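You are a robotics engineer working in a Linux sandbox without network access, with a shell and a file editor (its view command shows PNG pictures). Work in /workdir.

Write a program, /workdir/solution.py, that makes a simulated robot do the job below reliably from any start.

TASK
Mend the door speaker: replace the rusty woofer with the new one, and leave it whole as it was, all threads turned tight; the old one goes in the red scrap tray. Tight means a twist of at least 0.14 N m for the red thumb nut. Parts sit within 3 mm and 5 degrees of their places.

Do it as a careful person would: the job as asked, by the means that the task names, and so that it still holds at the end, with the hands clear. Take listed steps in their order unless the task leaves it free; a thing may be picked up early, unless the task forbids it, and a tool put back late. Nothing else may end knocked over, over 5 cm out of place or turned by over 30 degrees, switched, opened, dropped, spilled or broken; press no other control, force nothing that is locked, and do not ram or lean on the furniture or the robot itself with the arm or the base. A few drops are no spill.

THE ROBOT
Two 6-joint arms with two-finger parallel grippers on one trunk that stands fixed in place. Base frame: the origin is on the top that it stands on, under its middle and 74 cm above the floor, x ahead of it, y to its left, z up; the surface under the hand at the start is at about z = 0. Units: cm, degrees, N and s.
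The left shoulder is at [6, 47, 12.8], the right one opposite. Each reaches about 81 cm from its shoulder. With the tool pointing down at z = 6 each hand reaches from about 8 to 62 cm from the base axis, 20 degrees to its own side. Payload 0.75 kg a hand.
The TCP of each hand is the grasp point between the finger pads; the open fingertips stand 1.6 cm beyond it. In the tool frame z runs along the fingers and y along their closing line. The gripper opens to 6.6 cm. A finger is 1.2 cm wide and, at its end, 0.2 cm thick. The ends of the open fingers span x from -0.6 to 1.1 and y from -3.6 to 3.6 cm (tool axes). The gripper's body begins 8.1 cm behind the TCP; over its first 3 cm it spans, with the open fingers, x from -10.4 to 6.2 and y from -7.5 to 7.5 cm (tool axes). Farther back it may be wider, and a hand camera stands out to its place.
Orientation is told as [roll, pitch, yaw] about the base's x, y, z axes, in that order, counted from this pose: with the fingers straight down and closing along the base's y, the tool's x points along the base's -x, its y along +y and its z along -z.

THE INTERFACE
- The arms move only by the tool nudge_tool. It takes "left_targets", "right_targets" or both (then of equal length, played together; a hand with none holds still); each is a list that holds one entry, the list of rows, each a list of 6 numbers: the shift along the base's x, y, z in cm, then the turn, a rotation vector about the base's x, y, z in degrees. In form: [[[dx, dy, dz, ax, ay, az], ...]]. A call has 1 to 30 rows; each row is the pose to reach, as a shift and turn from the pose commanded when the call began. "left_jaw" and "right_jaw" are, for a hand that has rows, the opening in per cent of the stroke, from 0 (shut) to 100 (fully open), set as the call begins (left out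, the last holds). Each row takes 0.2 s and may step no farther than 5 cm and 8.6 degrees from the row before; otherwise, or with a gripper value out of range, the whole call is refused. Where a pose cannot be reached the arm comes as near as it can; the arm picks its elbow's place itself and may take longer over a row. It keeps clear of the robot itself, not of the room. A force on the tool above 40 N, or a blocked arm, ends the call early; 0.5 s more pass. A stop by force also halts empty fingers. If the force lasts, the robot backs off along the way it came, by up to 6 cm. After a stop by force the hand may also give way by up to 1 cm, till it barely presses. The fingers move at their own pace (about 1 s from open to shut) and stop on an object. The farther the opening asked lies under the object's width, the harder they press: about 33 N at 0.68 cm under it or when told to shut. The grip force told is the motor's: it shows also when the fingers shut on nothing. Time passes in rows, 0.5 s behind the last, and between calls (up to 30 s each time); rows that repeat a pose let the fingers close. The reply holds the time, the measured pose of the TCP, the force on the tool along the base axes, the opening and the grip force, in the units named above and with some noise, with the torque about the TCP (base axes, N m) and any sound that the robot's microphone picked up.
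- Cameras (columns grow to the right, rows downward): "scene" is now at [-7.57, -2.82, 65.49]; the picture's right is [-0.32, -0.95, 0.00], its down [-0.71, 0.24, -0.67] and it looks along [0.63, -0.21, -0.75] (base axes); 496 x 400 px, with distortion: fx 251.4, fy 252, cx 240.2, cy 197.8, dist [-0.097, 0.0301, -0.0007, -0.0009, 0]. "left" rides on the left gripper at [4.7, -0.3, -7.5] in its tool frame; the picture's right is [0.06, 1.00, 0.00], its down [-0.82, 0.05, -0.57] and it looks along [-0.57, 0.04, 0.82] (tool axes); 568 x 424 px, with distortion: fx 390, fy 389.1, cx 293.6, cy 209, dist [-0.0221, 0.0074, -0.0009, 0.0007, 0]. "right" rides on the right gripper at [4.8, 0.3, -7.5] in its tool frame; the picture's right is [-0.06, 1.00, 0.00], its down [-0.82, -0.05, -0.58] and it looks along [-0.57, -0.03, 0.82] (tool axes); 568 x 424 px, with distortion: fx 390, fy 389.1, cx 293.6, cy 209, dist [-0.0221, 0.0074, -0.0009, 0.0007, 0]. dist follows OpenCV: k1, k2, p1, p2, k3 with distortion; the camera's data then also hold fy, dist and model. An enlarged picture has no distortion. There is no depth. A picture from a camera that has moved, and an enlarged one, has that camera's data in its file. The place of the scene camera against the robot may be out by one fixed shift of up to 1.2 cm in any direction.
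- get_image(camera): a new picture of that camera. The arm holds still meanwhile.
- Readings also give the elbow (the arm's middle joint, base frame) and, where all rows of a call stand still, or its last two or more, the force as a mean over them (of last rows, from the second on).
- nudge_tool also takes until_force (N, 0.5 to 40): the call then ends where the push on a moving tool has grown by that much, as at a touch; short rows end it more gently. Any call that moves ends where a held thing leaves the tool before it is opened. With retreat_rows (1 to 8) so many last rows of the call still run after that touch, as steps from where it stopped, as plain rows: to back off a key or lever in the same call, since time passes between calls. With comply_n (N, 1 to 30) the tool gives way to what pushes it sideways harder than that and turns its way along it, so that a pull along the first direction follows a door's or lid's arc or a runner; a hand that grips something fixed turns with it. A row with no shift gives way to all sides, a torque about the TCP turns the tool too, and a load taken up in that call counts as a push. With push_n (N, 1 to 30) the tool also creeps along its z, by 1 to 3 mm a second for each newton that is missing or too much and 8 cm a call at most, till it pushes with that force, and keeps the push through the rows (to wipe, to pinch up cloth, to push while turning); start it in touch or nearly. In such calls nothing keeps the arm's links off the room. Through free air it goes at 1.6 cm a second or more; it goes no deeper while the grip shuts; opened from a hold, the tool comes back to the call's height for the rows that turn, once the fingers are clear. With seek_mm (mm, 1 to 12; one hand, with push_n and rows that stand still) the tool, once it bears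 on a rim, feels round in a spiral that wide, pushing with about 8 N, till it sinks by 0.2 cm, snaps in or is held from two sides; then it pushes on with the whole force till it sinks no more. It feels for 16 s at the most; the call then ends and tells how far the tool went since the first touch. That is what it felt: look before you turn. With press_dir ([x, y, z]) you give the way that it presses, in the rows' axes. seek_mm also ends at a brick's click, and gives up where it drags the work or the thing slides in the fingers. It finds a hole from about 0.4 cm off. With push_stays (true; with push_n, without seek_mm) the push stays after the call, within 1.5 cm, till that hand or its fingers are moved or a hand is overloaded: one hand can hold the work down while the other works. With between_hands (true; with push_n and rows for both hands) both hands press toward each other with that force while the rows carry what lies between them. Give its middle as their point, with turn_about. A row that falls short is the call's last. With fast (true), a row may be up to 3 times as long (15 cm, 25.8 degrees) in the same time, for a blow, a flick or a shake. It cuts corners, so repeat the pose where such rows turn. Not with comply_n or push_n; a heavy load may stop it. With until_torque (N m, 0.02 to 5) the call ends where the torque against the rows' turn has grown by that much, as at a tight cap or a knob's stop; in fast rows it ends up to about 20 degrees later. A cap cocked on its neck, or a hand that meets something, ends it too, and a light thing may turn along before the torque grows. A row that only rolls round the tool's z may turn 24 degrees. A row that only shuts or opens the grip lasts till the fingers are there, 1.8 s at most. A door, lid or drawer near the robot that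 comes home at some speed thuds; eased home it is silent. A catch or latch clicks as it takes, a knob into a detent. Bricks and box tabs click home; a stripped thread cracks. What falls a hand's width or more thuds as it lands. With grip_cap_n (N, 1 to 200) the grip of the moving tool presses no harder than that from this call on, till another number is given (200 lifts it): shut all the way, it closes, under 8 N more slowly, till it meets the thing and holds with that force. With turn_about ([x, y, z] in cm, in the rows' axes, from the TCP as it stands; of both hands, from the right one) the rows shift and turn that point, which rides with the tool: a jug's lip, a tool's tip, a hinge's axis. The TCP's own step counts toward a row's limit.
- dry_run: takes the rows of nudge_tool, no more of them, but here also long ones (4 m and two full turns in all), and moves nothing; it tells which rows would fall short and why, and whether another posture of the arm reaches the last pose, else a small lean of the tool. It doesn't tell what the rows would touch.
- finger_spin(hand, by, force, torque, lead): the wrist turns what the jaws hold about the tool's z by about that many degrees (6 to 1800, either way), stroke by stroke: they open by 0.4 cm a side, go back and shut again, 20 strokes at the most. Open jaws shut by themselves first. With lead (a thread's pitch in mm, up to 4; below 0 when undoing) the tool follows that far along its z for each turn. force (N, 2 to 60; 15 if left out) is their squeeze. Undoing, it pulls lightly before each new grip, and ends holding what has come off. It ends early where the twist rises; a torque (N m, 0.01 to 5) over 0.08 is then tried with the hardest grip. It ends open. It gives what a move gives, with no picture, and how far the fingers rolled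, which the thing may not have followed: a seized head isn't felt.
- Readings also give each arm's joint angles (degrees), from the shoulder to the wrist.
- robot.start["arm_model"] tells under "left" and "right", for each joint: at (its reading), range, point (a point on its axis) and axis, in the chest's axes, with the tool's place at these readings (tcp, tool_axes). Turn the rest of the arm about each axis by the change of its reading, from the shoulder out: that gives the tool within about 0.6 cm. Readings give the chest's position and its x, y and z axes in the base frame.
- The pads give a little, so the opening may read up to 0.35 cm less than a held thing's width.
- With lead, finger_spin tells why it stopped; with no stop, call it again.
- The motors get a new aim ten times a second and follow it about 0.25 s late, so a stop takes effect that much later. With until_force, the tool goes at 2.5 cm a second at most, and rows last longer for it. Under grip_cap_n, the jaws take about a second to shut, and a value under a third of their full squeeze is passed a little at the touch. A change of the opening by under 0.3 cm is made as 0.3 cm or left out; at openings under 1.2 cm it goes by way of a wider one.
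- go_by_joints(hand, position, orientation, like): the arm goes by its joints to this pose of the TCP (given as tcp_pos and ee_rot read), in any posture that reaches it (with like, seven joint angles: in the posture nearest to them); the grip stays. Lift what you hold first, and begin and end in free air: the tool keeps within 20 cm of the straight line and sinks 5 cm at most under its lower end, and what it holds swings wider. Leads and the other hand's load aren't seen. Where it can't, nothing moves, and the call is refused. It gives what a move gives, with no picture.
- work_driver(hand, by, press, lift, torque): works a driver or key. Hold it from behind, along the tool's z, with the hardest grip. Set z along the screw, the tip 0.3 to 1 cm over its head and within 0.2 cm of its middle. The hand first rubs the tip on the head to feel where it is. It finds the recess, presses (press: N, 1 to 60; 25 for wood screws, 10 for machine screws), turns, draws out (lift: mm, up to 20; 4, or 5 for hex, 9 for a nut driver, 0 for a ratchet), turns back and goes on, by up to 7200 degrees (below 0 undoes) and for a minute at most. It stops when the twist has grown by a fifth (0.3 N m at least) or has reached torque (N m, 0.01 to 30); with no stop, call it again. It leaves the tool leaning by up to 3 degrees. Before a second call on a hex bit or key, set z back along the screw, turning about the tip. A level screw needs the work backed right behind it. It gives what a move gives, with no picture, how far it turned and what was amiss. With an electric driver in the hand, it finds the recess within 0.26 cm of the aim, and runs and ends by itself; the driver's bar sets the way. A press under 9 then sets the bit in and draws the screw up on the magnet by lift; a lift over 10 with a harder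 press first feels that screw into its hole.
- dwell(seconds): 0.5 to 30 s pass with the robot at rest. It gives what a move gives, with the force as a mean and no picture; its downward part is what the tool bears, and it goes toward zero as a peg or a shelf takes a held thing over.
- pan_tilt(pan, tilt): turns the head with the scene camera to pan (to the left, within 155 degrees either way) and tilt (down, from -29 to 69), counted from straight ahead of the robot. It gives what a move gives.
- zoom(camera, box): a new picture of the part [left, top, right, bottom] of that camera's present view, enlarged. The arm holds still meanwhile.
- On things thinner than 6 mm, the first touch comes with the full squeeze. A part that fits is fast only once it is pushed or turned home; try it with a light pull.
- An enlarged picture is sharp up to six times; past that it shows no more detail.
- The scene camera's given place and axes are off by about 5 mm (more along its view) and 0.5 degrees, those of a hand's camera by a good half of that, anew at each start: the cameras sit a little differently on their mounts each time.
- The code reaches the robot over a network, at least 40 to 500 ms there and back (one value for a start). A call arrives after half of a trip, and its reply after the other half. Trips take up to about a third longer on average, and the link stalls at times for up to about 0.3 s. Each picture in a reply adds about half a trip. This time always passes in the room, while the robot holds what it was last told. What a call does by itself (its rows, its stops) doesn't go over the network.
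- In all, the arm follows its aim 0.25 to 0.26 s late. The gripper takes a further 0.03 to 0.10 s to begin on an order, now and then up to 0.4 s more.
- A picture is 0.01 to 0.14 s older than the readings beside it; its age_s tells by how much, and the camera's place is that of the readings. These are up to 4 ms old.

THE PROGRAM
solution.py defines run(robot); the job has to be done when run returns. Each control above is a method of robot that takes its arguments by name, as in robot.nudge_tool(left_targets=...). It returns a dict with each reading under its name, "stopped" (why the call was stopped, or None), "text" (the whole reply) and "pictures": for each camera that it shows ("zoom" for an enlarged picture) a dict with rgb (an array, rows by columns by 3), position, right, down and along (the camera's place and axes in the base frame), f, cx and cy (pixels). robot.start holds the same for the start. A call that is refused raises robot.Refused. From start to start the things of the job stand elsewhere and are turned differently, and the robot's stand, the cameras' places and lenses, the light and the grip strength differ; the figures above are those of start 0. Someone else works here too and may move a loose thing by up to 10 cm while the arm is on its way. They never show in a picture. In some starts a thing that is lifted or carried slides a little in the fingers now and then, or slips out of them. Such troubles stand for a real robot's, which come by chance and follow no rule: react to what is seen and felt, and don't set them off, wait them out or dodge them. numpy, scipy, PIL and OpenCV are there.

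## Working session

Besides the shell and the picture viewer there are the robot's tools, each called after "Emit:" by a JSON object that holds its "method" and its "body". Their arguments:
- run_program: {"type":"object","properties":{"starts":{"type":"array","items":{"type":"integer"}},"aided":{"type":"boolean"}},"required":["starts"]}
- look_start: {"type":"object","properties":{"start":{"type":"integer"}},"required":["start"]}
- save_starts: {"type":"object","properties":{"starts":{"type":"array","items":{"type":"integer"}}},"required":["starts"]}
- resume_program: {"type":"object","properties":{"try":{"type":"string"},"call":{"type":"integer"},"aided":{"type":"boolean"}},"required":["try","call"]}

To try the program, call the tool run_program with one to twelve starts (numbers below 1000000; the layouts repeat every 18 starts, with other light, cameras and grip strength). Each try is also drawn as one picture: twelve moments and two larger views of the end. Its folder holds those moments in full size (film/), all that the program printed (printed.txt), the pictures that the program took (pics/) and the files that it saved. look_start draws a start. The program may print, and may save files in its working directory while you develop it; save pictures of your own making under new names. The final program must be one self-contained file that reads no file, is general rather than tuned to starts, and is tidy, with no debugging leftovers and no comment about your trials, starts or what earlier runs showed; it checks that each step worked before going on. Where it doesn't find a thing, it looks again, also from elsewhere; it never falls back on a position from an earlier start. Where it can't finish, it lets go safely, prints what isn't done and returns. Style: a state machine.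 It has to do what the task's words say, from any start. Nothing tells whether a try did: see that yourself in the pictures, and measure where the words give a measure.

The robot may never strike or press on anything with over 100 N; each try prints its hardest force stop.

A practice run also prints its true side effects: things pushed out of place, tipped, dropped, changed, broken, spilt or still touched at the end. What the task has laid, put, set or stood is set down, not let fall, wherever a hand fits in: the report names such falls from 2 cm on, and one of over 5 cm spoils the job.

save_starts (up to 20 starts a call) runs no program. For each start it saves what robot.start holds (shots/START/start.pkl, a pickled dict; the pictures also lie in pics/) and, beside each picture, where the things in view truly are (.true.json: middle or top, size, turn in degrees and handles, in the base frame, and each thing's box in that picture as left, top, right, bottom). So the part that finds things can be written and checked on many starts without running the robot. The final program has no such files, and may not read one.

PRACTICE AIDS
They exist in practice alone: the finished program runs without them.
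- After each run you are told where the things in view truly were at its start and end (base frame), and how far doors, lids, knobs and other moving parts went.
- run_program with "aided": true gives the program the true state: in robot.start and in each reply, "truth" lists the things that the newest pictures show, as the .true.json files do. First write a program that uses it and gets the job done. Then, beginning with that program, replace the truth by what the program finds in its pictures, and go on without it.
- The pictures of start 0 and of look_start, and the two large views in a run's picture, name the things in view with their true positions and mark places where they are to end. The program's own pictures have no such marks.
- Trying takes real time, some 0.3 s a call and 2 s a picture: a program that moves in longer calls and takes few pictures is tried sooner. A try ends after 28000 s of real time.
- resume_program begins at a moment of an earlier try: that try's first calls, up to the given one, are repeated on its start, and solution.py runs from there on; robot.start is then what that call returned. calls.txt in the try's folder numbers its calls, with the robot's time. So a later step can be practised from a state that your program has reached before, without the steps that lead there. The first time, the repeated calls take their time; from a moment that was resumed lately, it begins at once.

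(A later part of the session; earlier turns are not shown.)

```bash
cd /workdir && cat src/f_job.py
```

```text
# ---------------------------------------------------------------- handling

NUTS = ('right nut', 'left nut')
SEATS = {'cover': flat(0, 0, BAFFLE_TOP),
         'rusty woofer': flat(0, 0, BAFFLE_TOP),
         'new woofer': flat(0, 0, BAFFLE_TOP),
         'right nut': flat(STUD, 0, BAFFLE_TOP + FLANGE),
         'left nut': flat(-STUD, 0, BAFFLE_TOP + FLANGE)}
NUDGED = lying(0.6, 4)
TAKEN = np.array([0.15, 0.15, 0.12, 1.5, 1.5, 1.5])
SLIPPED = np.array([0.4, 0.4, 0.4, 6, 6, 4])
LIFTED = np.array([0.4, 0.4, 0.3, 1, 2, 2])
TIGHT = 0.24              # N m, well over the 0.14 asked for, as the reading is rough
WRIST = 165               # the last joint's swing to either side

Grip = namedtuple('Grip', 'height yaw opening width')


def grip_for(name):
    """The TCP's height and turn on a thing, the opening to come with, and the width then held."""
    if name == 'cover':
        return Grip(7.9, 0, 4.0, 1.35)
    return Grip(2.5, 0, 3.2, 2.05) if name in NUTS else Grip(4.4, 90, 6.6, 5.4)


class Lost(Trouble):
    """A thing is not where it was believed to be."""

    def __init__(self, name):
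        super().__init__(f'the {name} is not where it was')
        self.name = name


class Handling:
    """Looking at, taking, carrying and setting down the things of the job."""

    def __init__(self, robot):
        self.robot = robot
        self.left, self.right = Arm(robot, 'left'), Arm(robot, 'right')
        self.world = Belief(robot, {'left': self.left, 'right': self.right})
        self.pose, self.where = self.world.pose, self.world.where
        self.tight, self.missing, self.view = set(), None, None

    def held(self, arm):
        return next((name for name in self.world.known() if self.world.parent[name] == arm.hand), None)

    def dropped(self, arm):
        """The thing that has just slipped out of a hand, if any."""
        name = self.held(arm)
        if name and (arm.width < grip_for(name).width - 0.9 or arm.squeeze < 5):
            self.world.hand_over(name, None, SLIPPED)
            return name
        return None

    def check_hold(self, arm):
        name = self.dropped(arm)
        if name:
            raise Lost(name)

    def go(self, arm, goal, **options):
        arm.move(goal, **options)
        self.check_hold(arm)

    def hop(self, arm, goal, **options):
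        """Goes over what lies on the way, no higher than needed."""
        world, here, load = self.world, arm.tool(), self.held(arm)
        way, q, change = goal[:3, 3] - here[:3, 3], arm.q + arm.offsets, arm.change_for(goal)
        if norm(way[:2]) > 1.5 or np.abs(change[3:]).max() > 25:
            steps = np.linspace(0, 1, 31)
            poses = [frame(here[:3, 3] + t * way, arm.chain(q + t * change)[0][:3, :3]) for t in steps]
            body = put(inv(here), world.corners(load)) if load else np.c_[disc(4.5, n=12), np.full(12, FINGERTIP)]
            swept = np.vstack([body @ T[:3, :3].T for T in poses[::5]])
            spots, tops = np.array([T[:3, 3] for T in poses]), np.zeros(len(steps))
            for name in set(world.known()) - {load}:
                near = world.distance(name, spots, rim(swept)) < 1.5
                tops[near] = np.maximum(tops[near], world.corners(name)[:, 2].max())
            needed = np.maximum(tops - swept[:, 2].min() + (1.3 if load else 2.0), spots[:, 2])
            for i in crest(needed):
                if needed[i] > spots[i, 2] + 0.3:
                    self.go(arm, raised(poses[i], needed[i] - spots[i, 2]), **options)
        self.go(arm, goal, **options)

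    def retire(self, arm):
        """Takes an arm aside, where it hides nothing and is out of the other's way."""
        x, y, z = arm.shoulder
        aside = flat(x + 21, y - 5 * np.sign(y), z + 16) @ DOWN
        if norm(gap(aside, arm.tool())[:3]) > 4:
            self.hop(arm, aside)

    def far(self, name):
        return norm((self.where(name) - self.right.shoulder)[:2]) > 58

    def vantage(self, arm, point, yaw, height):
        """An upright tool pose, within reach, from which the hand's camera looks at the point."""
        goal = flat(*point, yaw) @ flat(4.75 - 0.6 * (height + 7.5), 0, height) @ DOWN
        while norm(goal[:2, 3] - arm.shoulder[:2]) > 30 and arm.joints_for(goal, 12) is None:
            goal[:2, 3] += unit(arm.shoulder[:2] - goal[:2, 3])
        return goal

    def look(self, arm, *names):
        """Takes a picture with the hand's camera; True if the first of the things shows."""
        self.view = self.world.picture(arm.side)
        return [self.world.see(self.view, name, SLIPPED if name == self.held(arm) else NUDGED) for name in names][0]

    def verify(self, arm, *names):
        if not self.look(arm, *names):
            raise Lost(names[0])

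    def close_up(self, name, half):
        return self.world.picture('scene', self.where(name), half)

    def glance(self):
        """Keeps track of the big loose things, which someone else may move."""
        world, view = self.world, self.world.picture('scene')
        for name in ('baffle', 'tray', 'cover', 'new woofer', 'rusty woofer'):
            if world.parent[name] is None and world.glimpse(view, name, NUDGED) is None:
                world.search(self.close_up(name, 26), name, self.where(name), 11)

    def find(self, name, near, radius):
        """Looks for a thing round a point, then patch by patch over the table, from the head and from a free hand."""
        world = self.world
        if world.search(world.picture('scene', near, radius + 6), name, near, radius):
            return
        patches = put(self.pose('board'), [(x, y, 0) for x in range(-28, 29, 14) for y in (-20, -7, 7)])
        for spot in (near, *sorted(patches, key=lambda patch: norm(patch - near))):
            arm = self.right if spot[1] < 5 else self.left
            if world.search(world.picture('scene', spot, 16), name, spot, 10):
                return
            if not self.held(self.right) and not self.held(self.left):
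                self.hop(arm, self.vantage(arm, (*spot[:2], 2), self.bearing(arm, spot), 22))
                found = world.search(world.picture(arm.side), name, spot, 10)
                self.retire(arm)
                if found:
                    return
        raise Trouble(f'the {name} is not to be seen')

    def free_spot(self, name, yaw, near, arms):
        """The pose nearest to a point where a thing stands level and clear of all else, within the arms' reach."""
        world, board = self.world, self.pose('board')
        outline = rim(put(flat(0, 0, 0, yaw), CORNERS[name]))
        spots = np.array([(x, y, 0.0) for x in np.arange(6, board[0, 3] + 6, 0.5) for y in np.arange(-45, 30, 0.5)])
        on_board = world.distance('board', (spots[:, None, :2] + outline).reshape(-1, 2)).reshape(len(spots), -1)
        on_board = on_board.max(1) < -0.4
        free = on_board | (world.distance('board', spots, outline) > 1.0)
        for other in set(world.known()) - {name, 'board'}:
            free &= world.distance(other, spots, outline) > 1.8
        for foot, radius in ((np.zeros(3), 7), (self.left.shoulder, 12), (self.right.shoulder, 12)):
            free &= outside((disc(radius, *foot[:2])[:, None] - outline).reshape(-1, 2), spots) > 0
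        cost = 0.3 * norm(spots[:, :2] - near[:2], axis=1)
        for arm in arms:
            reach = norm(spots[:, :2] - arm.shoulder[:2], axis=1)
            free &= (reach > 24) & (reach < 57)
            cost += (reach - 50).clip(0) ** 2 / 4
        if not free.any():
            raise Trouble(f'there is no room for the {name}')
        best = np.where(free, cost, np.inf).argmin()
        return flat(*spots[best, :2], board[2, 3] + BOARD_TOP * on_board[best], yaw)

    @staticmethod
    def bearing(arm, point):
        """The yaw of an upright hand over a point with its last joint at zero."""
        return np.degrees(np.arctan2(point[1] - arm.shoulder[1], point[0] - arm.shoulder[0]))

    def grip_on(self, arm, name, wrist=0):
        """The tool's pose in a thing's frame: of the turns that suit it, the one with the last joint nearest to wrist."""
        grip = grip_for(name)
        off = self.bearing(arm, self.where(name)) - wrist - yaw_of(self.pose(name)) - grip.yaw
        return flat(0, 0, grip.height, grip.yaw + (off if name in NUTS else 180 * round(off / 180))) @ DOWN

    def reach_for(self, arm, name, grip, *also):
        """Brings the open fingers round a thing, looking at it on the way down."""
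        lead = self.world.parent[name] or name
        self.hop(arm, raised(self.pose(name) @ grip, 5), jaw=grip_for(name).opening)
        for height in (2.4, 0):
            self.verify(arm, lead, *also)
            goal = raised(self.pose(name) @ grip, height)
            if norm(gap(goal, arm.tool())[:2]) > 0.35:
                arm.settle(raised(goal, arm.tool()[2, 3] - goal[2, 3]), 0.2, 3)
            arm.move(raised(goal, 0.25), speed=5)
        arm.settle(goal, 0.08)

    def pinch(self, arm, name):
        grip = grip_for(name)
        if abs(arm.jaws(0) - grip.width) > 0.4:
            arm.jaws(grip.opening)
            self.go(arm, raised(arm.tool(), 5))
            raise Lost(name)

    def grasp(self, arm, name):
        """Shuts the fingers; the thing rides with the hand from then on."""
        self.pinch(arm, name)
        self.world.hand_over(name, arm.hand, TAKEN)

    def take(self, arm, name, lift, *also, wrist=0):
        """Picks a thing up, unless the hand has it already, and looks how it sits in the fingers."""
        if self.held(arm) != name:
            self.reach_for(arm, name, self.grip_on(arm, name, wrist), *also)
            self.grasp(arm, name)
            self.go(arm, raised(arm.tool(), lift), speed=3)
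        self.verify(arm, name, *also)

    def bring(self, arm, pose):
        """The tool's pose that puts what it holds at this pose."""
        return pose @ inv(self.world.rest[self.held(arm)])

    def release(self, arm, pose, parent=None):
        """Opens the fingers on a thing that stands level near this pose, and draws the hand up."""
        name = self.held(arm)
        here = self.pose(name)
        self.world.place(name, None, flat(*here[:2, 3], pose[2, 3], yaw_of(here)), lying(0.3, 2))
        if parent:
            self.world.hand_over(name, parent, lying(0.2, 1.5))
        arm.relax()
        arm.jaws(min(arm.width + 0.5, 6.6))
        arm.jaws(grip_for(name).opening)
        self.go(arm, raised(arm.tool(), 4.5), speed=6)

    def carry(self, arm, pose):
        """Takes what the hand holds to this pose; a nut that stays on the baffle goes straight, to stay low."""
        goal = self.bring(arm, pose)
        near = self.held(arm) in NUTS and norm(gap(goal, arm.tool())[:2]) < 6
        (self.go if near else self.hop)(arm, goal, speed=8)

    def set_down(self, arm, pose, ground='board', parent=None):
        """Carries what the hand holds to a free spot and stands it there."""
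        name = self.held(arm)
        self.carry(arm, raised(pose, 1.8 if name in NUTS else 1.3))
        self.verify(arm, name, ground)
        self.go(arm, self.bring(arm, raised(pose, 0.3)), speed=3)
        self.go(arm, self.bring(arm, raised(pose, -0.2)), speed=2)
        self.release(arm, pose, parent)
        self.verify(arm, name)

    def gained(self, name, view):
        """How far a held thing shows above its seat, even if the baffle has come along with it."""
        self.world.see(view, name, SLIPPED)
        baffle = self.world.glimpse(view, 'baffle', LIFTED)
        return 0 if baffle is None else (inv(baffle @ SEATS[name]) @ self.pose(name))[2, 3]

    def put_back(self, name, low):
        """Lowers a thing that has not come off the baffle, and lets go of it."""
        self.right.move(low, speed=2)
        self.release(self.right, self.seat_of(name), 'baffle')
        raise Trouble(f'the {name} does not come off')

    def seat_of(self, name):
        """Where a thing belongs on the baffle; a nut keeps its turn."""
        seat = self.pose('baffle') @ SEATS[name]
        return seat @ flat(0, 0, 0, yaw_of(inv(seat) @ self.pose(name))) if name in NUTS else seat

    def height(self, name):
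        return (inv(self.seat_of(name)) @ self.pose(name))[2, 3]

    def over(self, name, height):
        """The right hand's pose that holds a thing so high over its seat."""
        return self.bring(self.right, raised(self.seat_of(name), height))

    def tap(self, name, tip):
        """Lowers a held thing towards its seat; True if it gets past what stands so high over that."""
        right = self.right
        right.settle(right.swung(self.over(name, tip), 0.35), 0.05, 4)
        right.sink(self.height(name) - tip + 0.45)
        if self.height(name) < tip - 0.05:
            right.sink(self.height(name) - tip + 0.8)
        return self.height(name) < tip - 0.3

    def compare(self, name):
        """Sees a held thing and the baffle in one picture; the cover hides the baffle from the hand."""
        view = self.close_up('baffle', 15) if name == 'cover' else self.world.picture('right')
        self.world.loosen('baffle', lying(0.05, 0.3))
        for thing, slack in ((name, SLIPPED), ('baffle', NUDGED)):
            if not self.world.see(view, thing, slack):
                raise Lost(thing)

    def lower_onto(self, name, tip):
        """Lines a held thing up with its seat and lowers it past the studs or lip, which stand so high over that."""
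        self.carry(self.right, raised(self.seat_of(name), tip + 0.8))
        for _ in range(12):
            self.go(self.right, self.over(name, tip + 0.5), speed=2)
            self.compare(name)
            if self.tap(name, tip):
                self.compare(name)
                if self.height(name) < tip - 0.3 and tilt_of(inv(self.seat_of(name)) @ self.pose(name)) < 3:
                    return
        raise Trouble(f'the {name} does not go onto its seat')

    def centre(self, nut, within):
        """Brings the open fingers round a nut as they are turned; True if they are about there."""
        right = self.right
        goal = flat(*put(self.pose(nut), (0, 0, grip_for(nut).height)), yaw_of(right.tool() @ DOWN)) @ DOWN
        right.settle(goal, within, 6)
        return norm(gap(goal, right.tool())[:3] * (1, 1, 0.4)) < within + 0.1

    def regrip(self, nut, wrist):
        """Takes a nut on its stud anew, with the last joint at this angle."""
        right = self.right
        right.jaws(grip_for(nut).opening)
        if self.centre(nut, 0.2):
            right.roll(wrist - right.q[5])
            self.world.loosen('baffle', lying(0.05, 0.3))
            self.verify(right, 'baffle')
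            if self.centre(nut, 0.1):
                return self.pinch(right, nut)
        raise Trouble(f'the fingers do not get round the {nut}')

    def advance(self, nut, angle):
        height = np.clip(self.height(nut) - angle / 360 * PITCH, 0, THREAD)
        self.world.place(nut, 'baffle', raised(SEATS[nut], height), (0.02, 0.02, 0.1, 0, 0, 0))

    def screw(self, nut, wrist, **options):
        """Turns the gripped nut until the last joint is at this angle; True if the twist stops it sooner."""
        right, before = self.right, self.right.q[5]
        through = right.roll(wrist - before, (before - wrist) / 360 * PITCH, **options)
        self.advance(nut, right.q[5] - before)
        return not through

    def draw_tight(self, nut, friction):
        """Turns the gripped nut on by steps; True once the twist, less the wrist's friction, is high enough."""
        right, twists = self.right, [0, 0]
        right.relax()
        while right.q[5] < WRIST:
            step = 3 if max(twists[-2:]) > 0.08 else 15
            right.follow([right.command @ flat(0, 0, 0, step)])
            self.advance(nut, step)
            twists.append(right.torque - friction)
            if np.mean(twists[-3:]) > TIGHT:
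                return True
        return False


def crest(heights):
    """The indices at which a string, drawn taut over the heights, bends; with both ends."""
    bends = [0]
    while bends[-1] < len(heights) - 1:
        i = bends[-1]
        slopes = (heights[i + 1:] - heights[i]) / np.arange(1, len(heights) - i)
        bends.append(i + 1 + np.flatnonzero(slopes > slopes.max() - 1e-3)[-1])
    return bends
```

```bash
cd /workdir && cat src/g_job.py
```

```text
# ---------------------------------------------------------------- the job

class Job(Handling):
    """The states. Each does one step, checks it and names the next."""

    def survey(self):
        world = self.world
        self.retire(self.left)
        self.retire(self.right)
        if not world.search(world.picture('scene'), 'board', (33, -10), 22):
            raise Trouble('the work board is not to be seen')
        world.see(self.close_up('board', 44), 'board')
        world.place('baffle', None, self.pose('board'), FIRM)
        world.place('cover', 'baffle', SEATS['cover'], FIRM)
        for name in ('baffle', 'tray', 'new woofer'):
            self.find(name, self.where('board'), 38)
        world.see(self.close_up('baffle', 17), 'baffle', NUDGED)
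        world.search(self.close_up('new woofer', 12), 'new woofer', self.where('new woofer'), 1.3)
        for name in ('rusty woofer', *NUTS):
            world.place(name, 'baffle', SEATS[name], FIRM)
        return 'calibrate'

    def calibrate(self):
        """Learns from the fingers where each hand's camera sits, and from the speaker how each arm is off."""
        world = self.world
        for arm, shift, stops in ((self.right, 0, ((0, 24), (60, 20), (-60, 18))),
                                  (self.left, -8, ((-75, 24), (-30, 18)))):
            for opening in (3.6, 6.6):
                arm.jaws(opening)
                world.see(world.picture(arm.side), arm.hand)
            aligned = False
            for yaw, height in stops:
                self.hop(arm, self.vantage(arm, put(self.pose('baffle'), (shift, 0, 4)), yaw, height))
                view = world.picture(arm.side)
                aligned = aligned or world.align(view)
                for name in ('baffle', 'board', 'new woofer') if aligned else ():
                    world.see(view, name)
            if not aligned:
                raise Trouble(f'the {arm.side} hand does not see the speaker')
            if arm is self.right:
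                self.retire(arm)
        return 'decide'

    def decide(self):
        """Names the next step from what sits where."""
        world, held = self.world, self.held(self.right)
        self.glance()
        on = {name for name in SEATS if world.parent[name] == 'baffle'}
        if 'new woofer' in on:
            for nut in NUTS:
                if nut not in self.tight:
                    return 'tighten' if nut in on else 'start_nut'
            return 'inspect' if 'cover' in on else 'close'
        if held in NUTS:
            return 'park_nut'
        if self.held(self.left) or not held and self.far('new woofer'):
            return 'fetch'
        if 'cover' in on:
            return 'uncover'
        if held == 'cover' or world.distance('baffle', world.corners('cover').mean(0)) < 6:
            return 'park_cover'
        if on & set(NUTS):
            return 'undo'
        return 'seat' if world.parent['rusty woofer'] == 'tray' else 'scrap'

    def fetch(self):
        """The left hand stands the new woofer where the right one reaches it."""
        left, name = self.left, 'new woofer'
        self.retire(self.right)
        self.take(left, name, 1.5, 'board')
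        yaw = yaw_of(self.pose(name)) - yaw_of(left.tool() @ DOWN)
        self.set_down(left, self.free_spot(name, yaw, put(self.pose('baffle'), (-15, 0, 0)), (left, self.right)))
        if self.world.parent['cover'] != 'baffle':
            self.retire(left)
        return 'decide'

    def ledge(self):
        """The left hand's pose with its shut fingertips on the baffle's left ledge, leaning outwards."""
        return self.pose('baffle') @ frame((-9.9, 0, BAFFLE_TOP + 0.2), turn((0, -30, 0)) @ turn((0, 0, 180))) \
            @ DOWN @ flat(-0.38, 0, -FINGERTIP)

    def uncover(self):
        """The left hand holds the baffle down while the right one pulls the cover off."""
        world, left, right = self.world, self.left, self.right
        self.hop(left, self.ledge() @ flat(0, 0, -14), jaw=6.6)
        left.move(self.ledge() @ flat(0, 0, -4))
        self.verify(left, 'baffle')
        left.move(self.ledge() @ flat(0, 0, -1.5), jaw=0, speed=5, rest=4)
        left.settle(self.ledge() @ flat(0, 0, -1.2), 0.1)
        self.reach_for(right, 'cover', flat(-1.0, 0, grip_for('cover').height) @ DOWN)
        left.move(raised(self.ledge(), 0.3), speed=3)
        left.press(20, 13, push_stays=True)
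        self.grasp(right, 'cover')
        low = right.tool()
        for _ in range(6):
            right.follow([raised(right.command, z) for z in (0.4, 0.8, 1.2, 1.2)])
            self.check_hold(right)
            if right.tool()[2, 3] > low[2, 3] + 1.2:
                break
        left.move(self.ledge() @ flat(0, 0, -10), speed=8)
        self.look(right, 'cover')
        view = self.close_up('baffle', 17)
        if self.gained('cover', view) < LIP:
            self.put_back('cover', low)
        world.see(view, 'baffle', NUDGED)
        self.retire(left)
        return 'park_cover'

    def park_cover(self):
        right, baffle = self.right, self.pose('baffle')
        self.take(right, 'cover', 1.5)
        spot = self.free_spot('cover', yaw_of(baffle), put(baffle, (8, 0, 0)), (right,))
        if right.joints_for(self.bring(right, spot), 5) is None:
            spot = spot @ flat(0, 0, 0, 180)
        self.set_down(right, spot)
        return 'decide'

    def undo(self):
        """Unscrews a nut stroke by stroke, until it can be lifted off its stud."""
        world, right = self.world, self.right
        nut = next(nut for nut in NUTS if world.parent[nut] == 'baffle')
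        self.reach_for(right, nut, self.grip_on(right, nut, 150))
        for stroke in range(14):
            self.regrip(nut, WRIST)
            self.screw(nut, -WRIST)
            if stroke < 7 or stroke % 2 == 0:
                continue
            low, rest = right.tool(), world.rest[nut]
            world.hand_over(nut, right.hand, TAKEN)
            self.go(right, raised(low, 0.6), speed=2)
            if self.gained(nut, world.picture('right')) > THREAD + 0.25:
                self.go(right, raised(right.tool(), 0.8), speed=2)
                return 'park_nut'
            right.move(low, speed=2)
            world.place(nut, 'baffle', rest, FIRM)
        raise Trouble(f'the {nut} does not come off')

    def park_nut(self):
        """Stands the nut on the baffle, beside the woofer."""
        nut = self.held(self.right)
        spot = put(self.pose('baffle'), (SEATS[nut][0, 3], 4.7, BAFFLE_TOP))
        self.set_down(self.right, flat(*spot, yaw_of(self.pose(nut)) - 15), 'baffle')
        return 'decide'

    def scrap(self):
        right, name = self.right, 'rusty woofer'
        seated = self.world.parent[name] == 'baffle'
        self.take(right, name, 2.2)
        if seated and self.gained(name, self.view) < 1.2:
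            self.put_back(name, raised(right.tool(), -2.2))
        middle = flat(0, 0, TRAY_FLOOR, yaw_of(inv(self.pose('tray')) @ self.pose(name)))
        self.carry(right, raised(self.pose('tray') @ middle, 3.6))
        self.verify(right, 'tray', name)
        self.set_down(right, self.pose('tray') @ middle, 'tray', 'tray')
        return 'decide'

    def seat(self):
        """Puts the new woofer over the studs, with its label the way up that the leaflet shows."""
        world, right, name = self.world, self.right, 'new woofer'
        self.take(right, name, 1.2, 'board')
        if not world.label_upright(self.view):
            world.place(name, right.hand, world.rest[name] @ flat(0, 0, 0, 180), TAKEN)
        self.lower_onto(name, STUD_TOP - BAFFLE_TOP)
        self.go(right, self.over(name, -0.15), speed=1.5)
        self.compare(name)
        if self.height(name) > 0.25:
            raise Trouble('the new woofer does not go down on the baffle')
        self.release(right, self.seat_of(name), 'baffle')
        self.verify(right, 'baffle')
        return 'decide'

    def start_nut(self):
        """Sets a nut on its stud and gives it the first turn."""
        nut = next(nut for nut in NUTS if nut not in self.tight)
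        self.take(self.right, nut, 2.0, 'baffle', wrist=-150)
        self.lower_onto(nut, STUD_TOP - BAFFLE_TOP - FLANGE)
        self.world.place(nut, 'baffle', raised(SEATS[nut], THREAD), FIRM)
        self.screw(nut, WRIST, until_torque=0.2)
        return 'tighten'

    def tighten(self):
        """Runs a nut down stroke by stroke until it bears, and draws it tight."""
        right, nut = self.right, next(nut for nut in NUTS if nut not in self.tight)
        if norm(gap(self.pose(nut), right.tool())[:3]) > 3.5:
            self.reach_for(right, nut, self.grip_on(right, nut, -150))
        running, bearing = [], False
        for _ in range(12):
            self.regrip(nut, -WRIST)
            if not bearing and self.height(nut) > 0.11:
                bearing = self.screw(nut, WRIST, until_torque=0.2)
                running.append(right.torque)
            elif self.draw_tight(nut, np.clip(np.median(running + [0.07]), 0.02, 0.12)):
                break
        else:
            raise Trouble(f'the {nut} does not get tight')
        right.relax()
        right.jaws(grip_for(nut).opening)
        self.go(right, raised(right.tool(), 3), speed=6)
        self.tight.add(nut)
        return 'decide'

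    def close(self):
        """Sets the cover over the lip and presses it until it is heard to snap home."""
        right, name = self.right, 'cover'
        self.take(right, name, 1.5)
        right.heard = ''
        self.lower_onto(name, LIP)
        right.press(30, 12)
        if 'snap' not in right.heard:
            right.follow([raised(right.command, -0.2 * i) for i in range(1, 16)], until_force=9)
        self.compare(name)
        home = 'snap' in right.heard and self.height(name) < 0.3
        self.release(right, self.seat_of(name), 'baffle' if home else None)
        if not home:
            raise Trouble('the cover does not snap home')
        return 'decide'

    def inspect(self):
        """With both hands clear, sees that the cover sits on the baffle and the rusty woofer lies in the tray."""
        world = self.world
        self.retire(self.right)
        self.retire(self.left)
        if not world.see(self.close_up('baffle', 17), 'baffle', NUDGED):
            raise Lost('baffle')
        if not world.see(self.close_up('tray', 15), 'tray', NUDGED):
            raise Lost('tray')
        return 'done'

    def recover(self):
        """After a setback: lets go of what is fast, draws back, and finds what has gone missing."""
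        world = self.world
        for arm in (self.right, self.left):
            self.missing = self.dropped(arm) or self.missing
            if self.held(arm):
                self.go(arm, raised(arm.tool(), 1.0), speed=3)
            elif arm.tool()[2, 3] < 20:
                arm.relax()
                arm.jaws(arm.width + 1.2)
                arm.move(raised(arm.tool(), 4), speed=5)
        for arm in (self.right, self.left):
            if not self.held(arm):
                self.retire(arm)
            elif self.held(arm) == self.missing:
                world.loosen(self.missing, 2 * SLIPPED)
                self.verify(arm, self.missing)
                self.missing = None
        if self.missing:
            self.find(self.missing, self.where(self.missing), 12)
        self.missing = None
        return 'decide'

    def give_up(self):
        """Stands down what the hands hold, takes them clear and tells what is left to do."""
        for arm in (self.right, self.left):
            with suppress(Trouble, self.robot.Refused):
                name = self.held(arm)
                if name:
                    spot = self.free_spot(name, yaw_of(self.pose(name)), self.where(name), (arm,))
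                    self.carry(arm, raised(spot, 1.3))
                    self.go(arm, self.bring(arm, raised(spot, -0.2)), speed=2)
                    self.release(arm, spot)
            with suppress(Trouble, self.robot.Refused):
                arm.jaws(arm.width + 1.2)
                self.retire(arm)
        parent = self.world.parent
        mended = parent.get('new woofer') == 'baffle'
        steps = {'rusty woofer in the tray': parent.get('rusty woofer') == 'tray',
                 'new woofer on the baffle': mended,
                 **{f'{nut} tight': nut in self.tight for nut in NUTS},
                 'cover back on': mended and parent.get('cover') == 'baffle'}
        print('Not done:', ', '.join(step for step, done in steps.items() if not done) or 'the last check')

    def work(self, state='survey'):
        setbacks = Counter()
        while state != 'done':
            try:
                state = getattr(self, state)()
            except (Trouble, self.robot.Refused) as trouble:
                print(f'Setback in {state}: {trouble}')
                setbacks[state] += 1
                if setbacks[state] > 4:
                    return self.give_up()
                self.missing = getattr(trouble, 'name', self.missing)
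                state = 'survey' if state in ('survey', 'calibrate') else 'recover'
        return print('The speaker is mended.')


def run(robot):
    Job(robot).work()
```

```bash
cd /workdir && cat src/e_belief.py && cat src/b_shapes.py
```

```text
# ---------------------------------------------------------------- where things are

FIRM = np.zeros(6)


def lying(shift, spin):
    """Doubt about a thing that stands on something level."""
    return np.array([shift, shift, 0.02, 0.05, 0.05, spin])


class Belief:
    """Cameras, hands and things as a tree of frames, with the joint covariance of their errors."""
    PLAY = np.array([0.06, 0.06, 0.06, 0.15, 0.15, 0.15])
    ENOUGH = 0.55            # share of a thing's edge points that must lie on edges

    def __init__(self, robot, arms):
        self.robot, self.arms = robot, arms
        self.joints = {side + ' joints': arm for side, arm in arms.items()}
        names = ['scene', *arms, *self.joints, *(arm.hand for arm in arms.values()), *SHAPES]
        self.slot = {name: slice(6 * i, 6 * i + 6) for i, name in enumerate(names)}
        self.cov = np.zeros((6 * len(names),) * 2)
        self.parent, self.rest = {}, {}
        told = {name: View(name, picture).told for name, picture in robot.start['pictures'].items()}
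        self.place('scene', None, told['scene'], (0.7, 0.7, 0.9, 0.5, 0.5, 0.5))
        for side, arm in arms.items():
            self.place(side + ' joints', None, np.eye(4), (1.2, 1.2, 1.2, 3.5, 3.5, 4.5))
            self.place(arm.hand, side + ' joints', np.eye(4), self.PLAY)
            self.place(side, arm.hand, inv(arm.read) @ told[side], (0.2, 0.2, 0.45, 0.3, 0.3, 0.3))

    # The filter

    def place(self, name, parent, pose, doubt):
        """Starts a frame afresh at a pose in its parent."""
        self.parent[name], self.rest[name] = parent, pose
        self.cov[self.slot[name]] = self.cov[:, self.slot[name]] = 0
        self.loosen(name, doubt)

    def hand_over(self, name, parent, doubt):
        """Lets a thing ride on another frame from now on."""
        self.place(name, parent, inv(self.pose(parent)) @ self.pose(name), doubt)

    def loosen(self, name, doubt):
        self.cov[self.slot[name], self.slot[name]] += np.diag(np.square(doubt))

    def pose(self, name):
        if name is None:
            return np.eye(4)
        if name in self.joints:
            return self.joints[name].chain(self.joints[name].q + self.joints[name].offsets)[0]
        return self.pose(self.parent[name]) @ self.rest[name]

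    def where(self, name):
        return self.pose(name)[:3, 3]

    def sway(self, name):
        """How each error in the filter moves a frame, as a twist about the base."""
        H = np.zeros((6, len(self.cov)))
        while name is not None:
            T = self.pose(name)
            if name in self.joints:
                arm = self.joints[name]
                H[:, self.slot[name]] = adjoint(frame(T[:3, 3])) @ arm.chain(arm.q + arm.offsets)[1]
            else:
                H[:, self.slot[name]] = adjoint(T)
            name = self.parent[name]
        return H

    def relative(self, name, other):
        return adjoint(inv(self.pose(name))) @ (self.sway(name) - self.sway(other))

    def absorb(self, H, fit, distance, rough=1):
        """Kalman update with a fit, whose weight is capped by what the shapes are true to."""
        floor = np.diag(np.r_[[0.015 + 0.0012 * distance] * 3, [0.12] * 3] ** 2) * rough ** 2
        gain = self.cov @ H.T @ inv(np.eye(6) + fit.weight @ (H @ self.cov @ H.T + floor))
        change = gain @ fit.pull
        self.cov -= gain @ fit.weight @ H @ self.cov
        self.cov = (self.cov + self.cov.T) / 2
        for name in self.rest:
            if name in self.joints:
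                self.joints[name].offsets += change[self.slot[name]]
            else:
                self.rest[name] = self.rest[name] @ twist(change[self.slot[name]])
        for arm in self.arms.values():
            arm.play = self.rest[arm.hand]

    def age(self, arm):
        """What the joint model does not explain of a hand's pose changes as the arm moves."""
        kept, slot = np.exp(-0.03 - arm.travel / 15), self.slot[arm.hand]
        self.rest[arm.hand] = arm.play = twist(kept * gap(arm.play, np.eye(4)))
        self.cov[slot] *= kept
        self.cov[:, slot] *= kept
        self.loosen(arm.hand, self.PLAY * np.sqrt(1 - kept ** 2))
        arm.travel = 0.0

    # Looking

    def picture(self, camera, point=None, half=None):
        """A picture; with a point, one enlarged to half cm on either side of it."""
        view = View(camera, self.robot.get_image(camera=camera)['pictures'][camera])
        for arm in self.arms.values():
            self.age(arm)
        view.aim = np.eye(4)
        if point is None:
            return view
        spot = put(inv(self.pose(camera)), point)
        extent = view.size / 2 * np.clip(2 * half * view.focal[0] / spot[2] / view.size[0], 1 / 6, 1)
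        middle = view.pixel(spot).clip(extent, view.size - extent)
        corners = [int(v) for v in np.r_[middle - extent, middle + extent]]
        near = View(camera, self.robot.zoom(camera=camera, box=corners)['pictures']['zoom'])
        near.aim = inv(view.told) @ near.told
        return near

    def known(self):
        return [name for name in SHAPES if name in self.rest]

    def family(self, name):
        """A thing and those that sit fast on it."""
        return [name] + [n for n in self.known() if self.parent[n] == name]

    def parts(self, view, name, also=()):
        """What is fitted for a thing or a hand, and what may hide it, in the camera."""
        back, mine, others = inv(self.pose(view.camera) @ view.aim), [], []
        for arm in self.arms.values():
            T = back @ arm.tool()
            shapes, into = (FINGERS, mine) if name == arm.hand else (FINGER_HULLS, others)
            into += [(WRIST_HULL, T)] + [(shapes[k], T @ flat(0, k * arm.width / 2, 0)) for k in BOTH]
        family = list(dict.fromkeys([*self.family(name), *also])) if name in SHAPES else []
        mine += [(SHAPES[n], back @ self.pose(n)) for n in family]
        return mine, others + [(SHAPES[n], back @ self.pose(n)) for n in self.known() if n not in family]

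    def see(self, view, name, slack=None):
        """Fits a thing where it is believed to be and, with slack, also near there. True if it shows."""
        mine, others = self.parts(view, name)
        H = self.relative(name, view.camera)
        cov = H @ self.cov @ H.T
        fit = view.fit(mine, others, cov)
        if slack is not None and fit.share < 0.9:
            wide = view.fit(mine, others, cov + np.diag(np.square(slack)))
            if wide.share >= self.ENOUGH and wide.hits > 1.08 * fit.hits + 3:
                self.loosen(name, slack)
                fit = wide
        if fit.share >= self.ENOUGH:
            self.absorb(H, fit, norm(mine[0][1][:3, 3]))
        return fit.share >= self.ENOUGH

    def glimpse(self, view, name, slack):
        """A thing's pose in this picture if it may have moved by slack, or None; the belief stays."""
        H = self.relative(name, view.camera)
        fit = view.fit(*self.parts(view, name), H @ self.cov @ H.T + np.diag(np.square(slack)))
        return self.pose(name) @ twist(fit.change) if fit.share >= self.ENOUGH else None

    def align(self, view):
        """Fits all things as one, for a camera whose place is still too vague to tell them apart."""
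        mine, others = self.parts(view, 'baffle', self.known())
        H = self.relative('baffle', view.camera)
        fit = max((view.fit(mine, others, H @ self.cov @ H.T) for _ in range(3)), key=lambda fit: fit.hits)
        if fit.share >= self.ENOUGH:
            self.absorb(H, fit, norm(mine[0][1][:3, 3]), rough=5)
        return fit.share >= self.ENOUGH

    def label_upright(self, view):
        """Whether the longer line of print on the new woofer's label is on the side of its +y."""
        x, y = np.meshgrid(np.linspace(-1.4, 1.4, 57), np.linspace(-0.8, 0.8, 33))
        T = inv(self.pose(view.camera) @ view.aim) @ self.pose('new woofer')
        ink = tone(view.sample(view.soft, view.pixel(put(T, np.stack([x, y, 0 * x + 4.85], -1)))))[..., 1]
        return (np.abs(np.gradient(ink, axis=1)) * (np.abs(x) > 1.0) * y).sum() > 0

    def corners(self, name):
        return put(self.pose(name), CORNERS[name])

    def distance(self, name, points, outline=np.zeros((1, 2))):
        """How far an outline about each of the points stays from a thing, seen from above."""
        return outside((rim(self.corners(name))[:, None] - outline).reshape(-1, 2), points)

    def floor(self, points, name):
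        """The height of what a thing would stand on at these points."""
        height = np.zeros(len(points))
        for below, top in (('board', BOARD_TOP), ('tray', TRAY_FLOOR), ('baffle', BAFFLE_TOP)):
            if below == name:
                break
            if below in self.rest:
                height[self.distance(below, points) < 0] = self.pose(below)[2, 3] + top
        return height

    def likely(self, view, name, centre, radius, spacing, yaws, stance, count):
        """The likeliest places of a thing on a grid about centre, as (score, spot, yaw)."""
        line = np.arange(-radius, radius + 0.01, spacing)
        spots = np.array([(x, y, 0) for x in line for y in line if np.hypot(x, y) <= radius]) + (*centre[:2], 0)
        spots[:, 2] = self.floor(spots, name)
        odds = np.where(spots[:, 2] > 0.5, 1, 0.8)
        for other in self.known() if name in SMALL else ():
            if other != name and other in (*SMALL, 'cover') and self.where(other)[2] < 8:
                odds[self.distance(other, spots) < -0.3] = 0
        shifts = (spots - (*centre[:2], BOARD_TOP)) @ (self.pose(view.camera) @ view.aim)[:3, :3]
        scores, best = np.zeros((len(yaws), len(spots))), []
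        for i, yaw in enumerate(yaws):
            self.place(name, None, flat(*centre[:2], BOARD_TOP, yaw) @ stance, FIRM)
            scores[i] = view.sweep(self.parts(view, name)[0], shifts, spacing) * odds
        for _ in range(count):
            i, j = np.unravel_index(scores.argmax(), scores.shape)
            best.append((scores[i, j], spots[j], yaws[i]))
            scores[:, norm(spots - spots[j], axis=1) < 3 * spacing] = 0
        return best

    def search(self, view, name, centre, radius, stance=np.eye(4)):
        """Looks for a thing on any level surface within radius of centre. True if it is found."""
        before = self.parent.get(name), self.rest.get(name), self.cov.copy()
        size = np.abs(CORNERS[name][:, :2]).max()
        spacing = np.clip(min(size / 7, radius / 8), 0.4, 2.5)
        yaws = np.linspace(-90, 90, int(np.pi * size / spacing), endpoint=False) if size > 2 else np.zeros(1)
        yaws += yaw_of(self.pose(name)) if name in self.rest else -90
        places = [self.likely(view, name, spot, 1.25 * spacing, spacing / 2.5, yaws, stance, 1)[0]
                  for _, spot, _ in self.likely(view, name, centre, radius, spacing, yaws, stance, 12)]
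        doubt, found = lying(spacing, 90 / len(yaws) if size > 2 else 0), []
        for _, spot, yaw in sorted(places, key=lambda place: -place[0])[:3]:
            self.place(name, None, flat(*spot, yaw) @ stance, doubt)
            H = self.relative(name, view.camera)
            fit = view.fit(*self.parts(view, name), H @ self.cov @ H.T)
            found.append((fit.hits * fit.share * (fit.share >= self.ENOUGH), self.rest[name]))
        score, pose = max(found, key=lambda pair: pair[0])
        self.place(name, None, pose, doubt)
        if score and self.see(view, name):
            return True
        self.parent[name], self.rest[name], self.cov = before
        if self.rest[name] is None:
            del self.rest[name]
        return False


# ---------------------------------------------------------------- shapes

def box(length, width, x=0, y=0):
    return np.array([[1, -1], [1, 1], [-1, 1], [-1, -1]]) * (length / 2, width / 2) + (x, y)


def disc(radius, x=0, y=0, n=40):
    t = np.arange(n) * 2 * np.pi / n
    return np.c_[np.cos(t), np.sin(t)] * radius * (1 + (np.pi / n) ** 2 / 3) + (x, y)


# How the tone changes on crossing an edge outwards: weights on the steps in
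# brightness and in redness, and on their sizes where the sign is unknown.
PLAIN = (0, 0, 0, 0)
DARK = (1.3, 0, 0, 0)
SHADE = (-2, 0, 0, 0)
FOLD = (0, 0, 3, 2)
SPOT = (3, 0, 0, 0)
WOOD = (-0.7, -1.7, 0, 0)
RED = (0, -2, 0, 0)
KNOB = (0, -2.5, 0.6, 0)
BRASS = (0.5, 0, 1.2, 2)
RUBBER = (0.7, 1.8, 0, 0)
GREY = (0, 0, 0.5, 3.5)
COOL = (0, 2.2, 0, 0)
STEEL = (0.8, 0, 0.3, 3.5)
RUST = (0.5, 0, 0.7, 2.5)
RUSTY_CAP = (-0.5, 0, 0.7, 2.5)
HOLE = (0, 0, 1.5, 3)


class Solid:
    """A convex prism or frustum, with sample points along the edges that can be seen."""

    def __init__(self, low, z0, z1, outline=PLAIN, crease=PLAIN, high=None, spacing=0.3):
        A = np.c_[low, np.full(len(low), z0)]
        B = np.c_[low if high is None else high, np.full(len(low), z1)]
        side, up = unit(np.cross(np.roll(A, -1, 0) - A, B - A)), np.array([0, 0, 1.0])
        self.corners = np.vstack([A, B])
        self.normals = np.vstack([side, up, -up])
        self.levels = np.r_[(side * A).sum(1), z1, -z0]
        rows = []
        for i in range(len(A) if any(outline + crease) else 0):
            j = (i + 1) % len(A)
            for a, b, one, other, inner in ((B[i], B[j], up, side[i], crease),
                                            (A[i], A[j], -up, side[i], PLAIN),
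                                            (A[i], B[i], side[i - 1], side[i], PLAIN)):
                n = round(norm(b - a) / spacing + 0.3)
                rows += [np.r_[a + (k + 0.5) / n * (b - a), unit(b - a), one, other, outline, inner]
                         for k in range(n)]
        self.samples = np.array(rows).reshape(-1, 20)

    def hides(self, eye, points):
        rate = (points - eye) @ self.normals.T
        t = (self.levels - 0.03 - self.normals @ eye) / np.where(rate == 0, 1e-9, rate)
        return np.where(rate < 0, t, 0).max(1).clip(0) < np.where(rate >= 0, t, 1).min(1).clip(None, 1)


BOTH = (1, -1)
STUD = 6.8                # from the baffle's middle
BAFFLE_TOP = 3.1
STUD_TOP = 4.5
LIP = 0.65                # the rim on the baffle that the cover goes over
FLANGE = 0.3
PITCH = 0.08
THREAD = 0.5              # how far a nut climbs before it is free
BOARD_TOP = 1.2
TRAY_FLOOR = 0.4
FINGERTIP = 1.6           # beyond the TCP


def woofer(flange, cap):
    return [Solid(disc(5.9, n=72), 0, FLANGE, flange),
            Solid(disc(5.0, n=20), FLANGE, 2.95, high=disc(2.2, n=20)),
            Solid(disc(2.75), 3.25, 4.7), cap,
            *(Solid(disc(0.95, k * STUD, n=24), 0, FLANGE, flange, spacing=0.14) for k in BOTH),
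            *(Solid(box(0.8, 1.2, k * 5.9), -0.05, FLANGE + 0.05) for k in BOTH),
            *(Solid(disc(0.31, k * STUD, n=12), 0.299, 0.301, HOLE, spacing=0.15) for k in BOTH)]


def finger(k):
    blade = Solid(box(3.21, 1.546, 0.072, k * 1.159), -2.4, FINGERTIP, DARK,
                  high=box(1.0, 0.167, 0.383, k * 0.083), spacing=0.1)
    x, z = blade.samples[:, 0], blade.samples[:, 2]
    blade.samples = blade.samples[(z > -1) | ((x < 0) & (z > -2.39))]
    return [blade]


def finger_hull(k):
    return [Solid(box(3.6, 2.4, 0.05, k * 1.0), -2.4, 1.7, high=box(1.25, 0.45, 0.38, k * 0.1)),
            Solid(box(5.2, 6, 0.2, k * 2.85), -8, -2.3, high=box(3.7, 6, 0, k * 2.85))]


NUT = [Solid(disc(1.093, n=32), 1.445, 2.353, KNOB, spacing=0.2),
       Solid(disc(1.006, n=32), 2.2, 2.487, KNOB, FOLD, spacing=0.2),
       Solid(disc(0.615, n=16), 0, 1.6, BRASS, spacing=0.2),
       Solid(disc(0.286, n=12), 2.486, 2.488, SPOT, spacing=0.15)]
SHAPES = {
    'board': [Solid(box(69.8, 27.8), BOARD_TOP - 0.02, BOARD_TOP, COOL, spacing=0.6)],
    'tray': [Solid(box(18.55, 18.55), 0, 2.62, RED, high=box(19, 19), spacing=0.5)],
    'baffle': [Solid(box(21, 16), 1.5, BAFFLE_TOP, WOOD, SHADE)]
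              + [Solid(box(2.4, 16, k * 9.3), 0, 1.5) for k in BOTH]
              + [Solid(disc(0.2, k * STUD, n=12), BAFFLE_TOP, STUD_TOP) for k in BOTH]
              + [Solid(box(17.43, 0.25, 0, k * 6.465), BAFFLE_TOP, BAFFLE_TOP + LIP, RUBBER) for k in BOTH]
              + [Solid(box(0.25, 13.18, k * 8.59), BAFFLE_TOP, BAFFLE_TOP + LIP, RUBBER) for k in BOTH],
    'cover': [Solid(box(18.12, 13.9), 0, 5.8, GREY, SHADE), Solid(box(5.88, 1.33), 5.8, 7.47, DARK)],
    'rusty woofer': woofer(RUST, Solid(disc(2.58), 4.78, 4.8, RUSTY_CAP)),
    'new woofer': woofer(STEEL, Solid(disc(1.97), 4.83, 4.85, RUBBER, spacing=0.15)),
    'right nut': NUT,
    'left nut': NUT,
}
SMALL = ('rusty woofer', 'new woofer', 'right nut', 'left nut')
CORNERS = {name: np.vstack([solid.corners for solid in shape]) for name, shape in SHAPES.items()}
FINGERS = {k: finger(k) for k in BOTH}
FINGER_HULLS = {k: finger_hull(k) for k in BOTH}
WRIST_HULL = [Solid(box(12, 15), -24, -8.1)]


def rim(points):
    """The corners of the points' outline, seen from above."""
    return points[ConvexHull(points[:, :2]).vertices, :2]


def outside(outline, points):
    """How far the points lie outside a convex outline; negative inside."""
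    sides = ConvexHull(outline).equations
    return (points[..., :2] @ sides[:, :2].T + sides[:, 2]).max(-1)
```

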